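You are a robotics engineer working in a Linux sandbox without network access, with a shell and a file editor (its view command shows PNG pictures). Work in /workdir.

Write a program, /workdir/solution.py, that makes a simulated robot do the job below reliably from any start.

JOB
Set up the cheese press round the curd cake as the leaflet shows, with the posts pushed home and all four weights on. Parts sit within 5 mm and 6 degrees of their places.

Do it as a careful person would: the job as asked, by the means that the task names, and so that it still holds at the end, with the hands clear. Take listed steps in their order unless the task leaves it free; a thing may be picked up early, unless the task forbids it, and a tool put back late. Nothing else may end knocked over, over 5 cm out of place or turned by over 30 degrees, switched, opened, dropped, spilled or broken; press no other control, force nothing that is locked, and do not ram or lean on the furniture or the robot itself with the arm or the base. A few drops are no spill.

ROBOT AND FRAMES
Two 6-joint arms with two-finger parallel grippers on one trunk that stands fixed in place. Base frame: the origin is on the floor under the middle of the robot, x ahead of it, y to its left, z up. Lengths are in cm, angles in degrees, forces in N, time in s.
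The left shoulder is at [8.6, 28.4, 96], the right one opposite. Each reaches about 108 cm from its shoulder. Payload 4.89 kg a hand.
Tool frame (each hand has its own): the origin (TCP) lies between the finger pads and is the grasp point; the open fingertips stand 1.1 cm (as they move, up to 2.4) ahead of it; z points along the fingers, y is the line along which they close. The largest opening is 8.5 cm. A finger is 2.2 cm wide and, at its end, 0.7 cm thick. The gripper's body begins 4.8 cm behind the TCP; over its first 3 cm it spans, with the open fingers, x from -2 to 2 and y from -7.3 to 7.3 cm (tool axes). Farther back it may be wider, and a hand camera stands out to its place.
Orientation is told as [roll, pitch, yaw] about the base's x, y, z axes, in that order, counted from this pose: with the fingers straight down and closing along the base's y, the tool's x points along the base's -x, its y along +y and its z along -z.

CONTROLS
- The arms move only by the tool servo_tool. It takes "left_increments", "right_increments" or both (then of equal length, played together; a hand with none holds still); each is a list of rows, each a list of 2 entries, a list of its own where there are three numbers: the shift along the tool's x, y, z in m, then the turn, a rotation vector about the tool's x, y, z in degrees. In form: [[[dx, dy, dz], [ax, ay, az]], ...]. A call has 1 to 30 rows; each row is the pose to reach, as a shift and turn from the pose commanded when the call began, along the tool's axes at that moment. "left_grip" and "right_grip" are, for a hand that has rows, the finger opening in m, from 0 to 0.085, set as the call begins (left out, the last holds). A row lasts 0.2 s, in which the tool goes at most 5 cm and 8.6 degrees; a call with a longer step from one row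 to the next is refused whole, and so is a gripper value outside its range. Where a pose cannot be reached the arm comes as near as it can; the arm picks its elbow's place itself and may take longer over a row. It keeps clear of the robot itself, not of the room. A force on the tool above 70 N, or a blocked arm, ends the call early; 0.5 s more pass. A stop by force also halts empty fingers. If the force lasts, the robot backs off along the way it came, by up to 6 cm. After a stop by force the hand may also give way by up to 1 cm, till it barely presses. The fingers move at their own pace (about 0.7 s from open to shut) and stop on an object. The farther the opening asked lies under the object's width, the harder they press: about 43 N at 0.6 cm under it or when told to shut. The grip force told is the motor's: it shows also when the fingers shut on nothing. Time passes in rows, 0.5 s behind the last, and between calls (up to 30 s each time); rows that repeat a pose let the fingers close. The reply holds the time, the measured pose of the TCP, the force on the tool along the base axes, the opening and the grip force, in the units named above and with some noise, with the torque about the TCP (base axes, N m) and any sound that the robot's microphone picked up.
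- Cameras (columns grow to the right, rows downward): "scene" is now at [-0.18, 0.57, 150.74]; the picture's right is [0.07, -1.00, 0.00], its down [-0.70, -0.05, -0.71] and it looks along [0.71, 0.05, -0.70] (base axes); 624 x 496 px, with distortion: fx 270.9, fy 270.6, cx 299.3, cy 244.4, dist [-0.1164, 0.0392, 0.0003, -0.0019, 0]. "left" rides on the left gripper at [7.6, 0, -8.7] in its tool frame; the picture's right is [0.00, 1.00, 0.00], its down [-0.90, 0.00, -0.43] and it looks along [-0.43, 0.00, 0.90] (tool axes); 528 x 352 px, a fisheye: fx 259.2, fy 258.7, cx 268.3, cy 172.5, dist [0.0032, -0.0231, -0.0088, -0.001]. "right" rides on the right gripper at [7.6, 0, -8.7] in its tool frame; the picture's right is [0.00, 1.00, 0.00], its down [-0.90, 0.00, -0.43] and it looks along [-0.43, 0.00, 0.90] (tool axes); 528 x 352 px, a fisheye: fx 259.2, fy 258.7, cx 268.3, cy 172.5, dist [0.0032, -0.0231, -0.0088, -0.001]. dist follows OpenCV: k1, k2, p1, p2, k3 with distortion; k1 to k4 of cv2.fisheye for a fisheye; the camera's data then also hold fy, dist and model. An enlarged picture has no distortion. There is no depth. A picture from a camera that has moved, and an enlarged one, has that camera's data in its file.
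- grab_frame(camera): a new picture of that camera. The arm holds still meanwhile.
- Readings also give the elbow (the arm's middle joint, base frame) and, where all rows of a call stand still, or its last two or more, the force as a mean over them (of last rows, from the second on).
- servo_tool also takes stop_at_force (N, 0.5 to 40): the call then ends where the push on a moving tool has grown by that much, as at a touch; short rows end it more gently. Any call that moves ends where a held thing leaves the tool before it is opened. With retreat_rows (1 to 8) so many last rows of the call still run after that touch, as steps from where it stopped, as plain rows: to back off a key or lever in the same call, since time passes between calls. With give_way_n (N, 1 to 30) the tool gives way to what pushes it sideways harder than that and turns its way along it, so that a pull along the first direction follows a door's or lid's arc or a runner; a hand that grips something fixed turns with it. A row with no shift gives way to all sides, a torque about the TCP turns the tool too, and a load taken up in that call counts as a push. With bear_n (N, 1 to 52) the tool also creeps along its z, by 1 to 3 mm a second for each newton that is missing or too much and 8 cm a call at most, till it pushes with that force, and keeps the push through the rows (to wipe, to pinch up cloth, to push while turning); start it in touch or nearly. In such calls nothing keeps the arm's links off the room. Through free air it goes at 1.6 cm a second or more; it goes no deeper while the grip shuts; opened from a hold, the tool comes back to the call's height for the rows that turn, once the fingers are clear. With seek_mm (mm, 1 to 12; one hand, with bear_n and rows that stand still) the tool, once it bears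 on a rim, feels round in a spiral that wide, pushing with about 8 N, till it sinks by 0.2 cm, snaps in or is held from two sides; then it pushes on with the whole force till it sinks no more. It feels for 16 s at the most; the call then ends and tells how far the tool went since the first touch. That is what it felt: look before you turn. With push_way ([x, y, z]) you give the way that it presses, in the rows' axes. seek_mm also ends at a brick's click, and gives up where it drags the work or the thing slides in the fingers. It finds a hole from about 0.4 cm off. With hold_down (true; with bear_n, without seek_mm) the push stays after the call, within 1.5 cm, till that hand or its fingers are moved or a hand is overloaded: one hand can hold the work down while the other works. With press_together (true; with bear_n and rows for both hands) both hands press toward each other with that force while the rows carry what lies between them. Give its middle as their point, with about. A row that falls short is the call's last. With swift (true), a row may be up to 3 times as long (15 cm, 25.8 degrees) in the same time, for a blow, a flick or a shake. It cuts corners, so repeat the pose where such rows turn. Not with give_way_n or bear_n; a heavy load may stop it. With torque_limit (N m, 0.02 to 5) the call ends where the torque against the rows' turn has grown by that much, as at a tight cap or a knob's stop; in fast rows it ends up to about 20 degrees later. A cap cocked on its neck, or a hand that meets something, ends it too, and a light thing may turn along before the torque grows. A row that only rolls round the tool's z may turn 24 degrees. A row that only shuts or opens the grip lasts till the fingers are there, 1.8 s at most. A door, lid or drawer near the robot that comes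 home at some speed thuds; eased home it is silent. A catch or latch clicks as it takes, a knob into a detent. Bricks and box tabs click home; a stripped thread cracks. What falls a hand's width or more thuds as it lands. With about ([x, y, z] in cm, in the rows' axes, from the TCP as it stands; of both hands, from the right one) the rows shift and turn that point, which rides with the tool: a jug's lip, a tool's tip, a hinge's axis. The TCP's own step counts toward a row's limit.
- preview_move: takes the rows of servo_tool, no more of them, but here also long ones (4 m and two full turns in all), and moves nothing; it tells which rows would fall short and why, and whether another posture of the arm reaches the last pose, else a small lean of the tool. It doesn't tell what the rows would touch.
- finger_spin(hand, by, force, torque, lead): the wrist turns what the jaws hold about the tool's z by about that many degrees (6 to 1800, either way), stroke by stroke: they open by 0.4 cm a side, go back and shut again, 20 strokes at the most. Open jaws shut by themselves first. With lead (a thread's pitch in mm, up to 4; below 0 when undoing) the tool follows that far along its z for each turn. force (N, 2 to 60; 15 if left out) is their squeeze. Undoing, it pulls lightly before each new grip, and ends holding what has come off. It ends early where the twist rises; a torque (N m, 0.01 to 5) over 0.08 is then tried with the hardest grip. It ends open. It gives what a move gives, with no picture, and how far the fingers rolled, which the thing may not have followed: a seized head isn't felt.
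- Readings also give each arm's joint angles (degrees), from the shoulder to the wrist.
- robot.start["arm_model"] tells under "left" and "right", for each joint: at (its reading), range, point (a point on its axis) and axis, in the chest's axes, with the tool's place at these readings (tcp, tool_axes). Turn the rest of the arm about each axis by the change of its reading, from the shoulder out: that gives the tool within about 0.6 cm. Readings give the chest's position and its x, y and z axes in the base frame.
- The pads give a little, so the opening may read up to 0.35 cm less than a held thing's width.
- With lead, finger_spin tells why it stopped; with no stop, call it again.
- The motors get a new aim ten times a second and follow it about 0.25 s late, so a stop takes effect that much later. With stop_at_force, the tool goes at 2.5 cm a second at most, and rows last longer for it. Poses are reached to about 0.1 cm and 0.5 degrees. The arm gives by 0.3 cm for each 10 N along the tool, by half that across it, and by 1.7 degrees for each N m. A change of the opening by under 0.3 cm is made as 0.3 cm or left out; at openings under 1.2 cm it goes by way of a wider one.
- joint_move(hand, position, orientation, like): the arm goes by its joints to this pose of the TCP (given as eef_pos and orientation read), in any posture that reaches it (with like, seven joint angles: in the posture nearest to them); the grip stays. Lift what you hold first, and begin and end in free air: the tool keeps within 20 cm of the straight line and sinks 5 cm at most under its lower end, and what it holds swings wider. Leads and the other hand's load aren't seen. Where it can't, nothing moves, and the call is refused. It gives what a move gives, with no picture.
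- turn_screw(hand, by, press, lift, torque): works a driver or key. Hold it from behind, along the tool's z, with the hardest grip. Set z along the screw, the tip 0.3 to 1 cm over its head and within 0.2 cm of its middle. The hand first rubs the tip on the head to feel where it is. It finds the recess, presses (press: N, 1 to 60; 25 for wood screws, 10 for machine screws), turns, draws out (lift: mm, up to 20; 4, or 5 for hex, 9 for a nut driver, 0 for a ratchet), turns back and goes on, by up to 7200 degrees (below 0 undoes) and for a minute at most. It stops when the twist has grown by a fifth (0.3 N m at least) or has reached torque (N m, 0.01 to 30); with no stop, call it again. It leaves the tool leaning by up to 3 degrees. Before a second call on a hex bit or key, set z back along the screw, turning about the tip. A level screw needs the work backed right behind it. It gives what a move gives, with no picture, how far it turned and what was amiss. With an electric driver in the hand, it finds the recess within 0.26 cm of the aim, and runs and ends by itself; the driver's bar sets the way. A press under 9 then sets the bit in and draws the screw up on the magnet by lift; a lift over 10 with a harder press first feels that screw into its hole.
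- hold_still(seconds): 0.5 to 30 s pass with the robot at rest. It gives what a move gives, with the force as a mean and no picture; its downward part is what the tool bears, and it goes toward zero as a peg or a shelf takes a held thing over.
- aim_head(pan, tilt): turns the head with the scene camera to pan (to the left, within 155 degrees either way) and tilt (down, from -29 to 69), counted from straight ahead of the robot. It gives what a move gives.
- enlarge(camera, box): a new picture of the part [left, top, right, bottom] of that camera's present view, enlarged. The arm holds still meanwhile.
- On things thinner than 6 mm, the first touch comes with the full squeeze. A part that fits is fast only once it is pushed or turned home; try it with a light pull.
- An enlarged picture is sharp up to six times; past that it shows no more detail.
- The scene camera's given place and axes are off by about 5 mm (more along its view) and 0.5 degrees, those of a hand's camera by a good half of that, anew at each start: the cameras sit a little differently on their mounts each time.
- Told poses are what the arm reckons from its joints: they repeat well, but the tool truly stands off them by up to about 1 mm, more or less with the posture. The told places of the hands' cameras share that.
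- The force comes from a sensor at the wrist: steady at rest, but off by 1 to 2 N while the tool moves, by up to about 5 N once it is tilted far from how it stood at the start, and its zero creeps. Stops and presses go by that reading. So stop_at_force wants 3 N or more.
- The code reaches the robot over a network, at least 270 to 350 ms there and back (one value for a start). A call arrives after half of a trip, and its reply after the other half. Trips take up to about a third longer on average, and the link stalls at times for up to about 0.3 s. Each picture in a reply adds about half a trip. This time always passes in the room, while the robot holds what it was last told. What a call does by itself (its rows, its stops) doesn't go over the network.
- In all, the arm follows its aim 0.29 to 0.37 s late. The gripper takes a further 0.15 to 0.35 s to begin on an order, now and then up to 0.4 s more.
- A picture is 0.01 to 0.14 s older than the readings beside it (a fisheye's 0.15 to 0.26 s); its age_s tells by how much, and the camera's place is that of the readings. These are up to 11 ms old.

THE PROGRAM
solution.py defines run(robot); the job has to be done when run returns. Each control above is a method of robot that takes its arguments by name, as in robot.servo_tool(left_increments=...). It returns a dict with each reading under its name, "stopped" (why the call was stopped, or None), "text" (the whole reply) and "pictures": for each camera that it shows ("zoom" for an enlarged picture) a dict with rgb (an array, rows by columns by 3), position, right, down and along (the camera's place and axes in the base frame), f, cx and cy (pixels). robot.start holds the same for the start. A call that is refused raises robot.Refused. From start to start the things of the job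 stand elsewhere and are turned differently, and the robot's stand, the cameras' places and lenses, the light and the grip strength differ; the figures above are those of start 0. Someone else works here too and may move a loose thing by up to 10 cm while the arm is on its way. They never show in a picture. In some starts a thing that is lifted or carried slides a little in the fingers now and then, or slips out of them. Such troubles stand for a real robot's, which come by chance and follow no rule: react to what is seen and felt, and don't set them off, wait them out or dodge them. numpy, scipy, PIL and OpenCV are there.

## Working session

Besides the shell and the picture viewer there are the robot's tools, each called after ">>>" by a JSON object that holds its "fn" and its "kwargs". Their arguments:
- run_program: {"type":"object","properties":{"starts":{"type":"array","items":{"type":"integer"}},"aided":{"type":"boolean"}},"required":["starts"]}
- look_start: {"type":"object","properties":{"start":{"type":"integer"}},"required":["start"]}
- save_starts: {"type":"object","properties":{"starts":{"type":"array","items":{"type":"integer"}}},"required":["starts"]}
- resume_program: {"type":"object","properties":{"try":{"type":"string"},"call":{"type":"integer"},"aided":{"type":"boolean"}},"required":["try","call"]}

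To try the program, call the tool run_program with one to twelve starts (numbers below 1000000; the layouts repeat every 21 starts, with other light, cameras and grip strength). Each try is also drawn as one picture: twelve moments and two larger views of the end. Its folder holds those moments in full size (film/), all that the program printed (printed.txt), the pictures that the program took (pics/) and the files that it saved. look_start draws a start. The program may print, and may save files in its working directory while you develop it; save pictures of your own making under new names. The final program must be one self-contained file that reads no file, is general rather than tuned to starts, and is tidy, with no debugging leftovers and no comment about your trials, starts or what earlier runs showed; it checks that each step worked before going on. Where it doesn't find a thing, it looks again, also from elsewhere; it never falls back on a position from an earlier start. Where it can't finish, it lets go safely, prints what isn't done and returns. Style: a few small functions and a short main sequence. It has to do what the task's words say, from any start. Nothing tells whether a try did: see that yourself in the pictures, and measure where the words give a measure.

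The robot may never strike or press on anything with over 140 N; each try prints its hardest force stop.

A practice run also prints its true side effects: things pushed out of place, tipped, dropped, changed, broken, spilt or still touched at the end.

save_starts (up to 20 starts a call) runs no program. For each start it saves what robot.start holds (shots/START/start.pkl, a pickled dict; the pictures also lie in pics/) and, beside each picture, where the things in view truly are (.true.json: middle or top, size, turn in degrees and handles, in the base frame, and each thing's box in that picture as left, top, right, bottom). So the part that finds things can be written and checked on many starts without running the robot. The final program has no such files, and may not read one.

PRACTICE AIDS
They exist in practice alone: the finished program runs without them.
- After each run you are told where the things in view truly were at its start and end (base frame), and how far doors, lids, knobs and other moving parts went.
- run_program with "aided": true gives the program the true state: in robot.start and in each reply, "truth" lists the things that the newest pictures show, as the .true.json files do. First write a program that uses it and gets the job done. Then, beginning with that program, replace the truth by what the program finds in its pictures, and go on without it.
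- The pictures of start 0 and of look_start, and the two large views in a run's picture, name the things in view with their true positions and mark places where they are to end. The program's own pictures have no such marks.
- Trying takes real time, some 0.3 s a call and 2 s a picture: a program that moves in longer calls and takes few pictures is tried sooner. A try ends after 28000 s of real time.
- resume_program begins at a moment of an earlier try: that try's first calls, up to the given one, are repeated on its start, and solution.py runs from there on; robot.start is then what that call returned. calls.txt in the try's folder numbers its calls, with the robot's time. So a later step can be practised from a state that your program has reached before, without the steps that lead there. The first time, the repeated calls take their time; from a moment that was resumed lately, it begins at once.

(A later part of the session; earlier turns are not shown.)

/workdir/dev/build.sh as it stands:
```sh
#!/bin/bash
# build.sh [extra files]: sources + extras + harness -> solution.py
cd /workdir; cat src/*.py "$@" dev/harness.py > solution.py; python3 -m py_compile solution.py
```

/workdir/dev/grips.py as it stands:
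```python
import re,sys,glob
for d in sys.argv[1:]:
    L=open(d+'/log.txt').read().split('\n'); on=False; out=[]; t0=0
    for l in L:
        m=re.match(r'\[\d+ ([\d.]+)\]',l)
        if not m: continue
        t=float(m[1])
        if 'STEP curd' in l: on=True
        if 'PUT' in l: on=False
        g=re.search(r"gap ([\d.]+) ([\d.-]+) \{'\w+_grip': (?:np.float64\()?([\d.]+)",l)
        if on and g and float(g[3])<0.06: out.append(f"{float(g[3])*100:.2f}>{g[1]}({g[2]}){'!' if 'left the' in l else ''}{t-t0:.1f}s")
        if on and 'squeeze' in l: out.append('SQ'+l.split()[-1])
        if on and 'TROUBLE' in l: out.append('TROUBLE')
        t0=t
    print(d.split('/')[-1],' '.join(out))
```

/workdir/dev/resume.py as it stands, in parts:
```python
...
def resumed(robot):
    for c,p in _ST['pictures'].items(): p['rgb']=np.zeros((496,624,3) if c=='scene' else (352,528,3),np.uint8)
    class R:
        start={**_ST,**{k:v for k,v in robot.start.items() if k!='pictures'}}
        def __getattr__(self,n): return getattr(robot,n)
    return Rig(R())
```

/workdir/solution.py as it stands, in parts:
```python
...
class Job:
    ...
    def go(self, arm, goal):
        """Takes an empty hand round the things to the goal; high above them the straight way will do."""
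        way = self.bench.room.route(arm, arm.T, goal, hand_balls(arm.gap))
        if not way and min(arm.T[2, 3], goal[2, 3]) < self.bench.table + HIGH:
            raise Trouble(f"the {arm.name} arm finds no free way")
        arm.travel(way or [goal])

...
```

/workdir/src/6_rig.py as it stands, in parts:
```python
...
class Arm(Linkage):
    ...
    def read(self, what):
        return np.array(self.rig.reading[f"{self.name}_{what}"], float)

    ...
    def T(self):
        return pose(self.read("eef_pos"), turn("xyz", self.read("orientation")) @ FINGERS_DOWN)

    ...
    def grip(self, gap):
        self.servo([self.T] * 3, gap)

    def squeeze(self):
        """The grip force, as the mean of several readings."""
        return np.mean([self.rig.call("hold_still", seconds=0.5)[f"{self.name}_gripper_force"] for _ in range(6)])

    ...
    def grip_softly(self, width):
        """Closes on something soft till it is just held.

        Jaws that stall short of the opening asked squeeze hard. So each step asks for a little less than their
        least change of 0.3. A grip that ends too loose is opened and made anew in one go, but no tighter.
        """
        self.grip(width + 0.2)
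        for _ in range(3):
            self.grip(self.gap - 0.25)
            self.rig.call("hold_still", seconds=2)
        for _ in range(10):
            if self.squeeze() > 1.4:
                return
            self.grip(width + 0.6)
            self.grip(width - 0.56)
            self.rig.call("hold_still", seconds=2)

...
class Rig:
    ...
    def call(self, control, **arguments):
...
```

>>> {"fn": "run_program", "kwargs": {"starts": [83,56,50,141,24,48]}}

```text
start 83: the program ran to its end; ended at 438 s after 212 calls; force stops 0; side effects: none; picture: runs/083_start83/film.png
truly, at the start (base frame, cm): press base middle [81.5, 9.9, 76.0], turned -79.0 degrees; whey pan middle [105.0, 33.7, 75.0], turned -88.0 degrees; curd cake middle [86.0, 36.2, 76.9], turned 94.0 degrees; cheese mould middle [66.4, 31.9, 77.7], turned -136.0 degrees; follower middle [97.3, 20.0, 75.8], turned -143.0 degrees; pusher block middle [85.1, -5.5, 76.5], turned 77.0 degrees; top board middle [91.2, -20.4, 80.1], turned 96.0 degrees; large weight middle [67.9, 10.0, 75.4], turned 2.0 degrees; large weight middle [64.1, -19.2, 75.4], turned -3.0 degrees; small weight middle [77.5, -8.3, 75.0], turned -71.0 degrees; small weight middle [69.7, -32.3, 75.0], turned -93.0 degrees; press post middle [75.1, 49.2, 84.4], turned -55.0 degrees; press post middle [80.1, 52.6, 84.4], turned -55.0 degrees; press post middle [78.5, 44.3, 84.4], turned -55.0 degrees; press post middle [83.5, 47.7, 84.4], turned -55.0 degrees; post rack middle [79.3, 48.4, 76.2], turned -55.0 degrees
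truly, at the end (base frame, cm): press base middle [81.5, 9.9, 76.0], turned -79.0 degrees; whey pan middle [81.6, 9.9, 78.2], turned -111.0 degrees; curd cake middle [81.6, 9.9, 80.4], turned 64.0 degrees; cheese mould middle [66.4, 31.9, 77.7], turned -136.0 degrees; follower middle [97.3, 20.0, 75.8], turned -143.0 degrees; pusher block middle [85.1, -5.5, 76.5], turned 77.0 degrees; top board middle [91.2, -20.4, 80.1], turned 96.0 degrees; large weight middle [67.9, 10.0, 75.4], turned 2.0 degrees; large weight middle [64.1, -19.2, 75.4], turned -3.0 degrees; small weight middle [77.5, -8.3, 75.0], turned -71.0 degrees; small weight middle [69.7, -32.3, 75.0], turned -93.0 degrees; press post middle [75.1, 49.2, 84.4], turned -55.0 degrees; press post middle [80.1, 52.6, 84.4], turned -55.0 degrees; press post middle [78.5, 44.3, 84.4], turned -55.0 degrees; press post middle [83.5, 47.7, 84.4], turned -55.0 degrees
The cheese press is set up.

start 56: the program ran to its end; ended at 304 s after 127 calls; force stops 0; side effects: none; picture: runs/083_start56/film.png
truly, at the start (base frame, cm): press base middle [91.6, -14.0, 76.0], turned -133.0 degrees; whey pan middle [71.3, 26.0, 75.0], turned -69.0 degrees; curd cake middle [88.8, 11.7, 76.9], turned -41.0 degrees; cheese mould middle [101.9, 22.0, 77.7], turned 105.0 degrees; follower middle [71.0, 6.6, 75.8], turned -12.0 degrees; pusher block middle [72.8, -8.8, 76.5], turned 34.0 degrees; top board middle [89.5, -38.0, 80.1], turned 12.0 degrees; large weight middle [72.6, -24.3, 75.4], turned -61.0 degrees; large weight middle [68.7, -37.3, 75.4], turned -145.0 degrees; small weight middle [90.9, -58.3, 75.0], turned -8.0 degrees; small weight middle [70.5, -52.7, 75.0], turned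 -48.0 degrees; press post middle [84.0, 32.0, 84.4], turned -90.0 degrees; press post middle [90.0, 32.0, 84.4], turned -90.0 degrees; press post middle [84.0, 26.0, 84.4], turned -90.0 degrees; press post middle [90.0, 26.0, 84.4], turned -90.0 degrees
truly, at the end (base frame, cm): press base middle [91.6, -14.0, 76.0], turned -133.0 degrees; whey pan middle [91.5, -13.9, 78.2], turned -102.0 degrees; curd cake middle [91.6, -13.9, 80.4], turned -47.0 degrees; cheese mould middle [101.9, 22.0, 77.7], turned 105.0 degrees; follower middle [71.0, 6.6, 75.8], turned -12.0 degrees; pusher block middle [72.8, -8.8, 76.5], turned 34.0 degrees; top board middle [89.5, -38.0, 80.1], turned 12.0 degrees; large weight middle [72.6, -24.3, 75.4], turned -61.0 degrees; large weight middle [68.7, -37.3, 75.4], turned -145.0 degrees; small weight middle [90.9, -58.3, 75.0], turned -8.0 degrees; small weight middle [70.5, -52.7, 75.0], turned -48.0 degrees; press post middle [84.0, 32.0, 84.4], turned -90.0 degrees; press post middle [90.0, 32.0, 84.4], turned -90.0 degrees; press post middle [84.0, 26.0, 84.4], turned -90.0 degrees; press post middle [90.0, 26.0, 84.4], turned -90.0 degrees
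The cheese press is set up.

start 50: the program ran to its end; ended at 403 s after 174 calls; force stops 0; side effects: none; picture: runs/083_start50/film.png
truly, at the start (base frame, cm): press base middle [79.6, -5.7, 76.0], turned -82.0 degrees; whey pan middle [70.0, 13.7, 75.0], turned 58.0 degrees; curd cake middle [92.9, 36.2, 76.5], turned 48.0 degrees; cheese mould middle [66.0, 29.9, 77.7], turned 68.0 degrees; follower middle [97.0, 8.3, 75.8], turned -119.0 degrees; pusher block middle [69.5, -28.5, 76.5], turned -52.0 degrees; top board middle [93.1, -32.4, 80.1], turned -87.0 degrees; large weight middle [66.3, -17.5, 75.4], turned 96.0 degrees; large weight middle [85.3, -48.5, 75.4], turned -105.0 degrees; small weight middle [71.9, -39.7, 75.0], turned -88.0 degrees; small weight middle [67.1, -50.3, 75.0], turned -129.0 degrees; press post middle [78.8, 38.0, 84.4], turned -122.0 degrees; press post middle [83.9, 34.8, 84.4], turned -122.0 degrees; press post middle [75.6, 32.9, 84.4], turned -122.0 degrees; press post middle [80.6, 29.7, 84.4], turned -122.0 degrees; post rack middle [79.7, 33.8, 76.2], turned -122.0 degrees
truly, at the end (base frame, cm): press base middle [79.6, -5.7, 76.0], turned -82.0 degrees; whey pan middle [79.8, -5.6, 78.2], turned 41.0 degrees; curd cake middle [79.9, -5.6, 80.4], turned 77.0 degrees; cheese mould middle [66.0, 29.9, 77.7], turned 68.0 degrees; follower middle [97.0, 8.3, 75.8], turned -119.0 degrees; pusher block middle [69.5, -28.5, 76.5], turned -52.0 degrees; top board middle [93.1, -32.4, 80.1], turned -87.0 degrees; large weight middle [66.3, -17.5, 75.4], turned 96.0 degrees; large weight middle [85.3, -48.5, 75.4], turned -105.0 degrees; small weight middle [71.9, -39.7, 75.0], turned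 -88.0 degrees; small weight middle [67.1, -50.3, 75.0], turned -129.0 degrees; press post middle [78.8, 38.0, 84.4], turned -122.0 degrees; press post middle [83.9, 34.8, 84.4], turned -122.0 degrees; press post middle [75.6, 32.9, 84.4], turned -122.0 degrees; press post middle [80.6, 29.7, 84.4], turned -122.0 degrees
The cheese press is set up.

start 141: the program ran to its end; ended at 313 s after 127 calls; force stops 0; side effects: none; picture: runs/083_start141/film.png
truly, at the start (base frame, cm): press base middle [89.4, 6.7, 76.0], turned -27.0 degrees; whey pan middle [68.6, 25.0, 75.0], turned -87.0 degrees; curd cake middle [98.4, 41.1, 76.5], turned 4.0 degrees; cheese mould middle [69.8, 38.8, 77.7], turned -162.0 degrees; follower middle [66.2, 14.0, 75.8], turned -110.0 degrees; pusher block middle [71.4, -14.0, 76.5], turned -33.0 degrees; top board middle [89.9, -17.2, 80.1], turned -55.0 degrees; large weight middle [71.6, -3.5, 75.4], turned 101.0 degrees; large weight middle [65.9, -26.7, 75.4], turned -114.0 degrees; small weight middle [97.8, -39.5, 75.0], turned -60.0 degrees; small weight middle [88.4, -36.3, 75.0], turned -135.0 degrees; press post middle [82.9, 46.6, 84.4], turned -87.0 degrees; press post middle [88.9, 46.9, 84.4], turned -87.0 degrees; press post middle [83.2, 40.6, 84.4], turned -87.0 degrees; press post middle [89.2, 40.9, 84.4], turned -87.0 degrees
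truly, at the end (base frame, cm): press base middle [89.4, 6.7, 76.0], turned -27.0 degrees; whey pan middle [89.3, 6.7, 78.2], turned -94.0 degrees; curd cake middle [89.3, 6.6, 80.4], turned -5.0 degrees; cheese mould middle [69.8, 38.8, 77.7], turned -162.0 degrees; follower middle [66.2, 14.0, 75.8], turned -110.0 degrees; pusher block middle [71.4, -14.0, 76.5], turned -33.0 degrees; top board middle [89.9, -17.2, 80.1], turned -55.0 degrees; large weight middle [71.6, -3.5, 75.4], turned 101.0 degrees; large weight middle [65.9, -26.7, 75.4], turned -114.0 degrees; small weight middle [97.8, -39.5, 75.0], turned -60.0 degrees; small weight middle [88.4, -36.3, 75.0], turned -135.0 degrees; press post middle [82.9, 46.6, 84.4], turned -87.0 degrees; press post middle [88.9, 46.9, 84.4], turned -87.0 degrees; press post middle [83.2, 40.6, 84.4], turned -87.0 degrees; press post middle [89.2, 40.9, 84.4], turned -87.0 degrees
The cheese press is set up.

start 24: the program ran to its end; ended at 306 s after 123 calls; force stops 0; side effects: none; picture: runs/083_start24/film.png
truly, at the start (base frame, cm): press base middle [86.7, 8.6, 76.0], turned -156.0 degrees; whey pan middle [65.8, 27.8, 75.0], turned 161.0 degrees; curd cake middle [78.3, 32.1, 76.5], turned 176.0 degrees; cheese mould middle [103.9, 54.3, 77.7], turned -108.0 degrees; follower middle [67.5, 2.8, 75.8], turned 83.0 degrees; pusher block middle [75.4, -8.8, 76.5], turned -142.0 degrees; top board middle [91.8, -17.7, 80.1], turned -108.0 degrees; large weight middle [75.7, -30.4, 75.4], turned -15.0 degrees; large weight middle [84.3, -33.9, 75.4], turned 75.0 degrees; small weight middle [77.2, -16.1, 75.0], turned 5.0 degrees; small weight middle [69.5, -42.1, 75.0],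 turned 145.0 degrees; press post middle [75.2, 49.3, 84.4], turned -102.0 degrees; press post middle [81.1, 48.1, 84.4], turned -102.0 degrees; press post middle [74.0, 43.4, 84.4], turned -102.0 degrees; press post middle [79.9, 42.2, 84.4], turned -102.0 degrees
truly, at the end (base frame, cm): press base middle [86.7, 8.6, 76.0], turned -156.0 degrees; whey pan middle [86.7, 8.6, 78.2], turned 141.0 degrees; curd cake middle [86.7, 8.6, 80.4], turned 158.0 degrees; cheese mould middle [103.9, 54.3, 77.7], turned -108.0 degrees; follower middle [67.5, 2.8, 75.8], turned 83.0 degrees; pusher block middle [75.4, -8.8, 76.5], turned -142.0 degrees; top board middle [91.8, -17.7, 80.1], turned -108.0 degrees; large weight middle [75.7, -30.4, 75.4], turned -15.0 degrees; large weight middle [84.3, -33.9, 75.4], turned 75.0 degrees; small weight middle [77.2, -16.1, 75.0], turned 5.0 degrees; small weight middle [69.5, -42.1, 75.0], turned 145.0 degrees; press post middle [75.2, 49.3, 84.4], turned -102.0 degrees; press post middle [81.1, 48.1, 84.4], turned -102.0 degrees; press post middle [74.0, 43.4, 84.4], turned -102.0 degrees; press post middle [79.9, 42.2, 84.4], turned -102.0 degrees
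The cheese press is set up.

start 48: the program ran to its end; ended at 342 s after 133 calls; force stops 0; side effects: none; picture: runs/083_start48/film.png
truly, at the start (base frame, cm): press base middle [86.4, -7.8, 76.0], turned 95.0 degrees; whey pan middle [68.2, 0.4, 75.0], turned -25.0 degrees; curd cake middle [104.2, 7.5, 76.9], turned 108.0 degrees; cheese mould middle [75.8, 12.9, 77.7], turned -159.0 degrees; follower middle [68.1, 32.0, 75.8], turned -26.0 degrees; pusher block middle [66.3, -21.5, 76.5], turned -37.0 degrees; top board middle [82.0, -33.8, 80.1], turned -170.0 degrees; large weight middle [66.0, -31.5, 75.4], turned -166.0 degrees; large weight middle [68.3, -54.2, 75.4], turned 80.0 degrees; small weight middle [76.7, -57.5, 75.0], turned -167.0 degrees; small weight middle [85.7, -56.1, 75.0], turned 165.0 degrees; press post middle [85.6, 33.8, 84.4], turned -126.0 degrees; press post middle [90.4, 30.3, 84.4], turned -126.0 degrees; press post middle [82.0, 29.0, 84.4], turned -126.0 degrees; press post middle [86.9, 25.4, 84.4], turned -126.0 degrees
truly, at the end (base frame, cm): press base middle [86.4, -7.8, 76.0], turned 95.0 degrees; whey pan middle [86.4, -7.8, 78.2], turned -28.0 degrees; curd cake middle [86.3, -7.8, 80.4], turned 113.0 degrees; cheese mould middle [75.8, 12.9, 77.7], turned -159.0 degrees; follower middle [68.1, 32.0, 75.8], turned -26.0 degrees; pusher block middle [66.3, -21.5, 76.5], turned -37.0 degrees; top board middle [82.0, -33.8, 80.1], turned -170.0 degrees; large weight middle [66.0, -31.5, 75.4], turned -166.0 degrees; large weight middle [68.3, -54.2, 75.4], turned 80.0 degrees; small weight middle [76.7, -57.5, 75.0], turned -167.0 degrees; small weight middle [85.7, -56.1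, 75.0], turned 165.0 degrees; press post middle [85.6, 33.8, 84.4], turned -126.0 degrees; press post middle [90.4, 30.3, 84.4], turned -126.0 degrees; press post middle [82.0, 29.0, 84.4], turned -126.0 degrees; press post middle [86.9, 25.4, 84.4], turned -126.0 degrees
The cheese press is set up.
```

```bash
cd /workdir && python3 dev/grips.py runs/083_* | cut -c1-1200; grep -h "TROUBLE" runs/083_*/log.txt
```

```text
083_start141 5.80>5.83(0.1)2.5s 5.58>5.54(0.0)1.6s 5.29>5.18(1.3)4.6s 4.93>4.93(2.4)4.6s SQ2.75
083_start24 5.80>5.85(0.0)2.7s 5.60>5.58(0.4)1.6s 5.33>5.27(1.3)4.9s 5.02>5.07(1.8)4.9s SQ2.0
083_start48 5.80>5.81(0.1)2.1s 5.56>5.54(0.1)1.6s 5.29>5.23(0.9)4.6s 4.98>4.99(1.6)4.8s SQ1.6
083_start50 5.80>5.84(0.1)2.0s 5.59>5.56(0.3)1.6s 5.31>5.28(1.0)4.8s 5.03>5.17(1.1)!5.0s SQ1.15 5.04>5.04(1.4)1.9s SQ1.22 5.04>5.17(0.4)!2.2s SQ0.85 5.04>5.08(1.1)1.9s SQ1.05 5.04>5.0(1.1)2.3s SQ1.42
083_start56 5.80>5.8(0.0)1.9s 5.55>5.52(0.5)1.6s 5.27>5.17(1.9)4.8s 4.92>5.21(4.7)!4.6s SQ2.08
083_start83 5.80>5.79(0.2)2.5s 5.54>5.52(0.2)1.5s 5.27>5.15(1.9)5.0s 4.90>4.99(1.4)!4.9s SQ0.82 5.04>4.99(1.0)1.9s SQ1.03 5.04>4.96(1.0)2.2s SQ1.37 5.04>4.99(0.6)2.2s SQ0.97 5.04>4.96(1.0)1.9s SQ0.97 5.04>4.96(1.3)2.1s SQ1.05 5.04>4.96(1.8)2.1s SQ1.23 5.04>4.96(1.1)1.7s SQ1.17 5.04>5.09(0.5)1.9s SQ0.92 5.04>5.12(0.4)!2.0s SQ0.57 5.04>4.93(1.6)2.2s
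```

```bash
cd /workdir && cat > dev/e19.py <<'E'
def run(robot):
    rig=resumed(robot); arm=min(rig.arms,key=lambda a:a.T[2,3]); h=arm.name; T0=arm.T
    def truth(): return [t for t in rig.call('grab_frame',camera=h)['truth'] if t['name']=='curd cake'][0]
    def curd(): return np.array(truth()['centre'])
    def ask(g,n=3):
        r=rig.call('servo_tool',**{h+'_increments':[[[0,0,0],[0,0,0]]]*n,h+'_grip':g/100})
        f=r[h+'_gripper_force']
        return f"{r[h+'_finger_gap']:.2f}({f}){'!' if r['stopped'] or f>4 else ''}"
    c0=curd(); print(truth())
    for k in range(2):
        ask(6.6); out=[ask(5.8)]
        for _ in range(3):
            out.append(ask(arm.gap-0.25)); rig.call('hold_still',seconds=2)
        print(*out,round(arm.squeeze(),2))
    for g in (4.96,4.92,4.88,4.88,4.88):
        out=[]
        for k in range(6):
            ask(6.2); out.append(ask(g)); rig.call('hold_still',seconds=2); out.append(f"{arm.squeeze():.1f}")
        print(g,*out)
    ask(7); print(truth())
E
dev/build.sh dev/resume.py dev/e19.py
```

```text
(no output)
```

>>> {"fn": "resume_program", "kwargs": {"try": "072_start83", "call": 89, "aided": true}}

```text
start 83: the program ran to its end; ended at 737 s after 302 calls; force stops 0; side effects: none; picture: runs/084_start83/film.png
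truly, at the start (base frame, cm): press base middle [81.5, 9.9, 76.0], turned -79.0 degrees; whey pan middle [105.0, 33.7, 75.0], turned -88.0 degrees; curd cake middle [86.0, 36.2, 76.9], turned 94.0 degrees; cheese mould middle [66.4, 31.9, 77.7], turned -136.0 degrees; follower middle [97.3, 20.0, 75.8], turned -143.0 degrees; pusher block middle [85.1, -5.5, 76.5], turned 77.0 degrees; top board middle [91.2, -20.4, 80.1], turned 96.0 degrees; large weight middle [67.9, 10.0, 75.4], turned 2.0 degrees; large weight middle [64.1, -19.2, 75.4], turned -3.0 degrees; small weight middle [77.5, -8.3, 75.0], turned -71.0 degrees; small weight middle [69.7, -32.3, 75.0], turned -93.0 degrees; press post middle [75.1, 49.2, 84.4], turned -55.0 degrees; press post middle [80.1, 52.6, 84.4], turned -55.0 degrees; press post middle [78.5, 44.3, 84.4], turned -55.0 degrees; press post middle [83.5, 47.7, 84.4], turned -55.0 degrees; post rack middle [79.3, 48.4, 76.2], turned -55.0 degrees
truly, at the end (base frame, cm): press base middle [81.5, 9.9, 76.0], turned -79.0 degrees; whey pan middle [81.5, 9.9, 78.2], turned -112.0 degrees; curd cake middle [86.5, 37.2, 76.8], turned 94.0 degrees; cheese mould middle [66.4, 31.9, 77.7], turned -136.0 degrees; follower middle [97.3, 20.0, 75.8], turned -143.0 degrees; pusher block middle [85.1, -5.5, 76.5], turned 77.0 degrees; top board middle [91.2, -20.4, 80.1], turned 96.0 degrees; large weight middle [67.9, 10.0, 75.4], turned 2.0 degrees; large weight middle [64.1, -19.2, 75.4], turned -3.0 degrees; small weight middle [77.5, -8.3, 75.0], turned -71.0 degrees; small weight middle [69.7, -32.3, 75.0], turned -93.0 degrees; press post middle [75.1, 49.2, 84.4], turned -55.0 degrees; press post middle [80.1, 52.6, 84.4], turned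 -55.0 degrees; press post middle [78.5, 44.3, 84.4], turned -55.0 degrees; press post middle [83.5, 47.7, 84.4], turned -55.0 degrees; curd saucer middle [83.0, 30.0, 74.3], turned -90.0 degrees
{'name': 'curd cake', 'centre': [86.0, 36.2, 76.9], 'size': [5.6, 5.6, 5.0], 'yaw': 94.0, 'tilt': 12, 'foot_top_z': [73.7, 80.2]}
5.79(0.1) 5.52(0.2) 5.25(0.8) 5.09(1.0)! 0.85
5.84(0.1) 5.57(0.0) 5.28(1.0) 5.12(0.6)! 0.8
4.96 4.83(1.7) 1.9 4.99(1.0) 1.4 4.88(1.7) 1.8 4.88(2.0) 1.7 4.88(1.9) 2.0 5.04(1.0)! 0.9
4.92 4.99(0.5)! 1.4 4.83(2.3) 2.1 4.96(1.4) 1.3 4.80(2.3) 2.1 4.96(1.6) 1.5 4.80(2.2) 2.3
4.88 4.77(3.1) 2.5 4.93(1.6) 1.8 4.72(1.7) 2.6 4.77(2.5) 2.4 4.93(1.9) 1.8 4.77(2.0) 1.9
4.88 4.99(0.9)! 1.1 4.93(1.0) 1.4 4.72(2.5) 2.2 4.96(1.3)! 1.1 4.72(2.6) 2.4 4.96(0.6)! 1.1
4.88 4.83(1.6) 1.9 4.77(2.9) 2.3 4.72(2.5) 2.3 4.80(2.2) 1.7 4.77(2.4) 2.1 4.77(2.5) 2.4
{'name': 'curd cake', 'centre': [86.5, 37.2, 76.8], 'size': [5.6, 5.6, 5.0], 'yaw': 94.0, 'tilt': 8, 'foot_top_z': [73.8, 79.9]}
```

>>> {"fn": "resume_program", "kwargs": {"try": "067_start56", "call": 91, "aided": true}}

```text
start 56: the program ran to its end; ended at 737 s after 302 calls; force stops 0; side effects: none; picture: runs/085_start56/film.png
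truly, at the start (base frame, cm): press base middle [91.6, -14.0, 76.0], turned -133.0 degrees; whey pan middle [71.3, 26.0, 75.0], turned -69.0 degrees; curd cake middle [88.8, 11.7, 76.9], turned -41.0 degrees; cheese mould middle [101.9, 22.0, 77.7], turned 105.0 degrees; follower middle [71.0, 6.6, 75.8], turned -12.0 degrees; pusher block middle [72.8, -8.8, 76.5], turned 34.0 degrees; top board middle [89.5, -38.0, 80.1], turned 12.0 degrees; large weight middle [72.6, -24.3, 75.4], turned -61.0 degrees; large weight middle [68.7, -37.3, 75.4], turned -145.0 degrees; small weight middle [90.9, -58.3, 75.0], turned -8.0 degrees; small weight middle [70.5, -52.7, 75.0], turned -48.0 degrees; press post middle [84.0, 32.0, 84.4], turned -90.0 degrees; press post middle [90.0, 32.0, 84.4], turned -90.0 degrees; press post middle [84.0, 26.0, 84.4], turned -90.0 degrees; press post middle [90.0, 26.0, 84.4], turned -90.0 degrees
truly, at the end (base frame, cm): press base middle [91.6, -14.0, 76.0], turned -133.0 degrees; whey pan middle [91.5, -14.0, 78.2], turned -103.0 degrees; curd cake middle [89.9, 12.6, 76.5], turned -37.0 degrees; cheese mould middle [101.9, 22.0, 77.7], turned 105.0 degrees; follower middle [71.0, 6.6, 75.8], turned -12.0 degrees; pusher block middle [72.8, -8.8, 76.5], turned 34.0 degrees; top board middle [89.5, -38.0, 80.1], turned 12.0 degrees; large weight middle [72.6, -24.3, 75.4], turned -61.0 degrees; large weight middle [68.7, -37.3, 75.4], turned -145.0 degrees; small weight middle [90.9, -58.3, 75.0], turned -8.0 degrees; small weight middle [70.5, -52.7, 75.0], turned -48.0 degrees; press post middle [84.0, 32.0, 84.4], turned -90.0 degrees; press post middle [90.0, 32.0, 84.4], turned -90.0 degrees; press post middle [84.0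, 26.0, 84.4], turned -90.0 degrees; press post middle [90.0, 26.0, 84.4], turned -90.0 degrees; curd saucer middle [82.7, 7.8, 74.3], turned -86.0 degrees
{'name': 'curd cake', 'centre': [88.8, 11.7, 76.9], 'size': [5.6, 5.6, 5.0], 'yaw': -41.0, 'tilt': 10, 'foot_top_z': [73.9, 79.9]}
5.80(0.1) 5.52(0.3) 5.35(1.0)! 5.04(2.1) 1.95
5.80(0.1) 5.56(0.2) 5.35(0.2)! 5.21(0.7)! 0.95
4.96 4.81(3.2) 3.2 4.83(3.0) 3.2 4.81(2.8) 3.0 4.81(3.5) 3.2 4.81(2.5) 3.0 4.83(2.7) 2.8
4.92 4.81(2.9) 3.3 5.00(2.1) 1.8 4.81(3.7) 3.2 5.00(2.2) 1.9 5.04(1.2)! 1.7 4.77(2.4) 2.4
4.88 4.96(2.1) 1.8 4.96(2.0) 1.8 4.77(2.8) 2.9 4.91(2.3) 1.7 4.77(3.6) 3.4 4.72(3.2) 3.2
4.88 4.77(3.6) 3.1 4.72(3.6) 3.0 4.77(3.2) 2.8 4.91(1.5) 1.6 4.77(2.7) 2.7 4.72(3.6) 3.6
4.88 4.96(1.6)! 1.6 5.00(1.2)! 1.2 5.00(2.2)! 1.3 4.77(2.6) 2.3 4.91(1.2) 1.6 4.72(2.5) 2.8
{'name': 'curd cake', 'centre': [89.9, 12.6, 76.5], 'size': [5.6, 5.6, 5.0], 'yaw': -37.0, 'tilt': 0, 'foot_top_z': [74.0, 79.0]}
```

```bash
cd /workdir && python3 - <<'E'
p='src/6_rig.py'
s=open(p).read()
s=s.replace("is opened and made anew in one go, but no tighter.","is opened and made anew in one go.")
s=s.replace("""        for _ in range(10):
            if self.squeeze() > 1.4:""","""        for _ in range(8):
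            if self.squeeze() > 1.4:""")
s=s.replace("self.grip(width - 0.56)","self.grip(width - 0.65)")
open(p,'w').write(s)
E
cat src/*.py > solution.py && python3 -m py_compile solution.py && diff bak/solution_072.py solution.py; cp solution.py bak/solution_086.py; cp -r src bak/src_086
```

```text
907c907
<         least change of 0.3, and a grip that ends too loose is opened and made anew, a little tighter.
---
>         least change of 0.3. A grip that ends too loose is opened and made anew in one go.
909,914c909,913
<         for start in width + np.array([0.2, 0.2, 0.1, 0.1, 0, 0, -0.1]):
<             self.grip(width + 1)
<             self.grip(start)
<             for _ in range(3):
<                 self.grip(self.gap - 0.25)
<                 self.rig.call("hold_still", seconds=2)
---
>         self.grip(width + 0.2)
>         for _ in range(3):
>             self.grip(self.gap - 0.25)
>             self.rig.call("hold_still", seconds=2)
>         for _ in range(8):
916a916,918
>             self.grip(width + 0.6)
>             self.grip(width - 0.65)
>             self.rig.call("hold_still", seconds=2)
```

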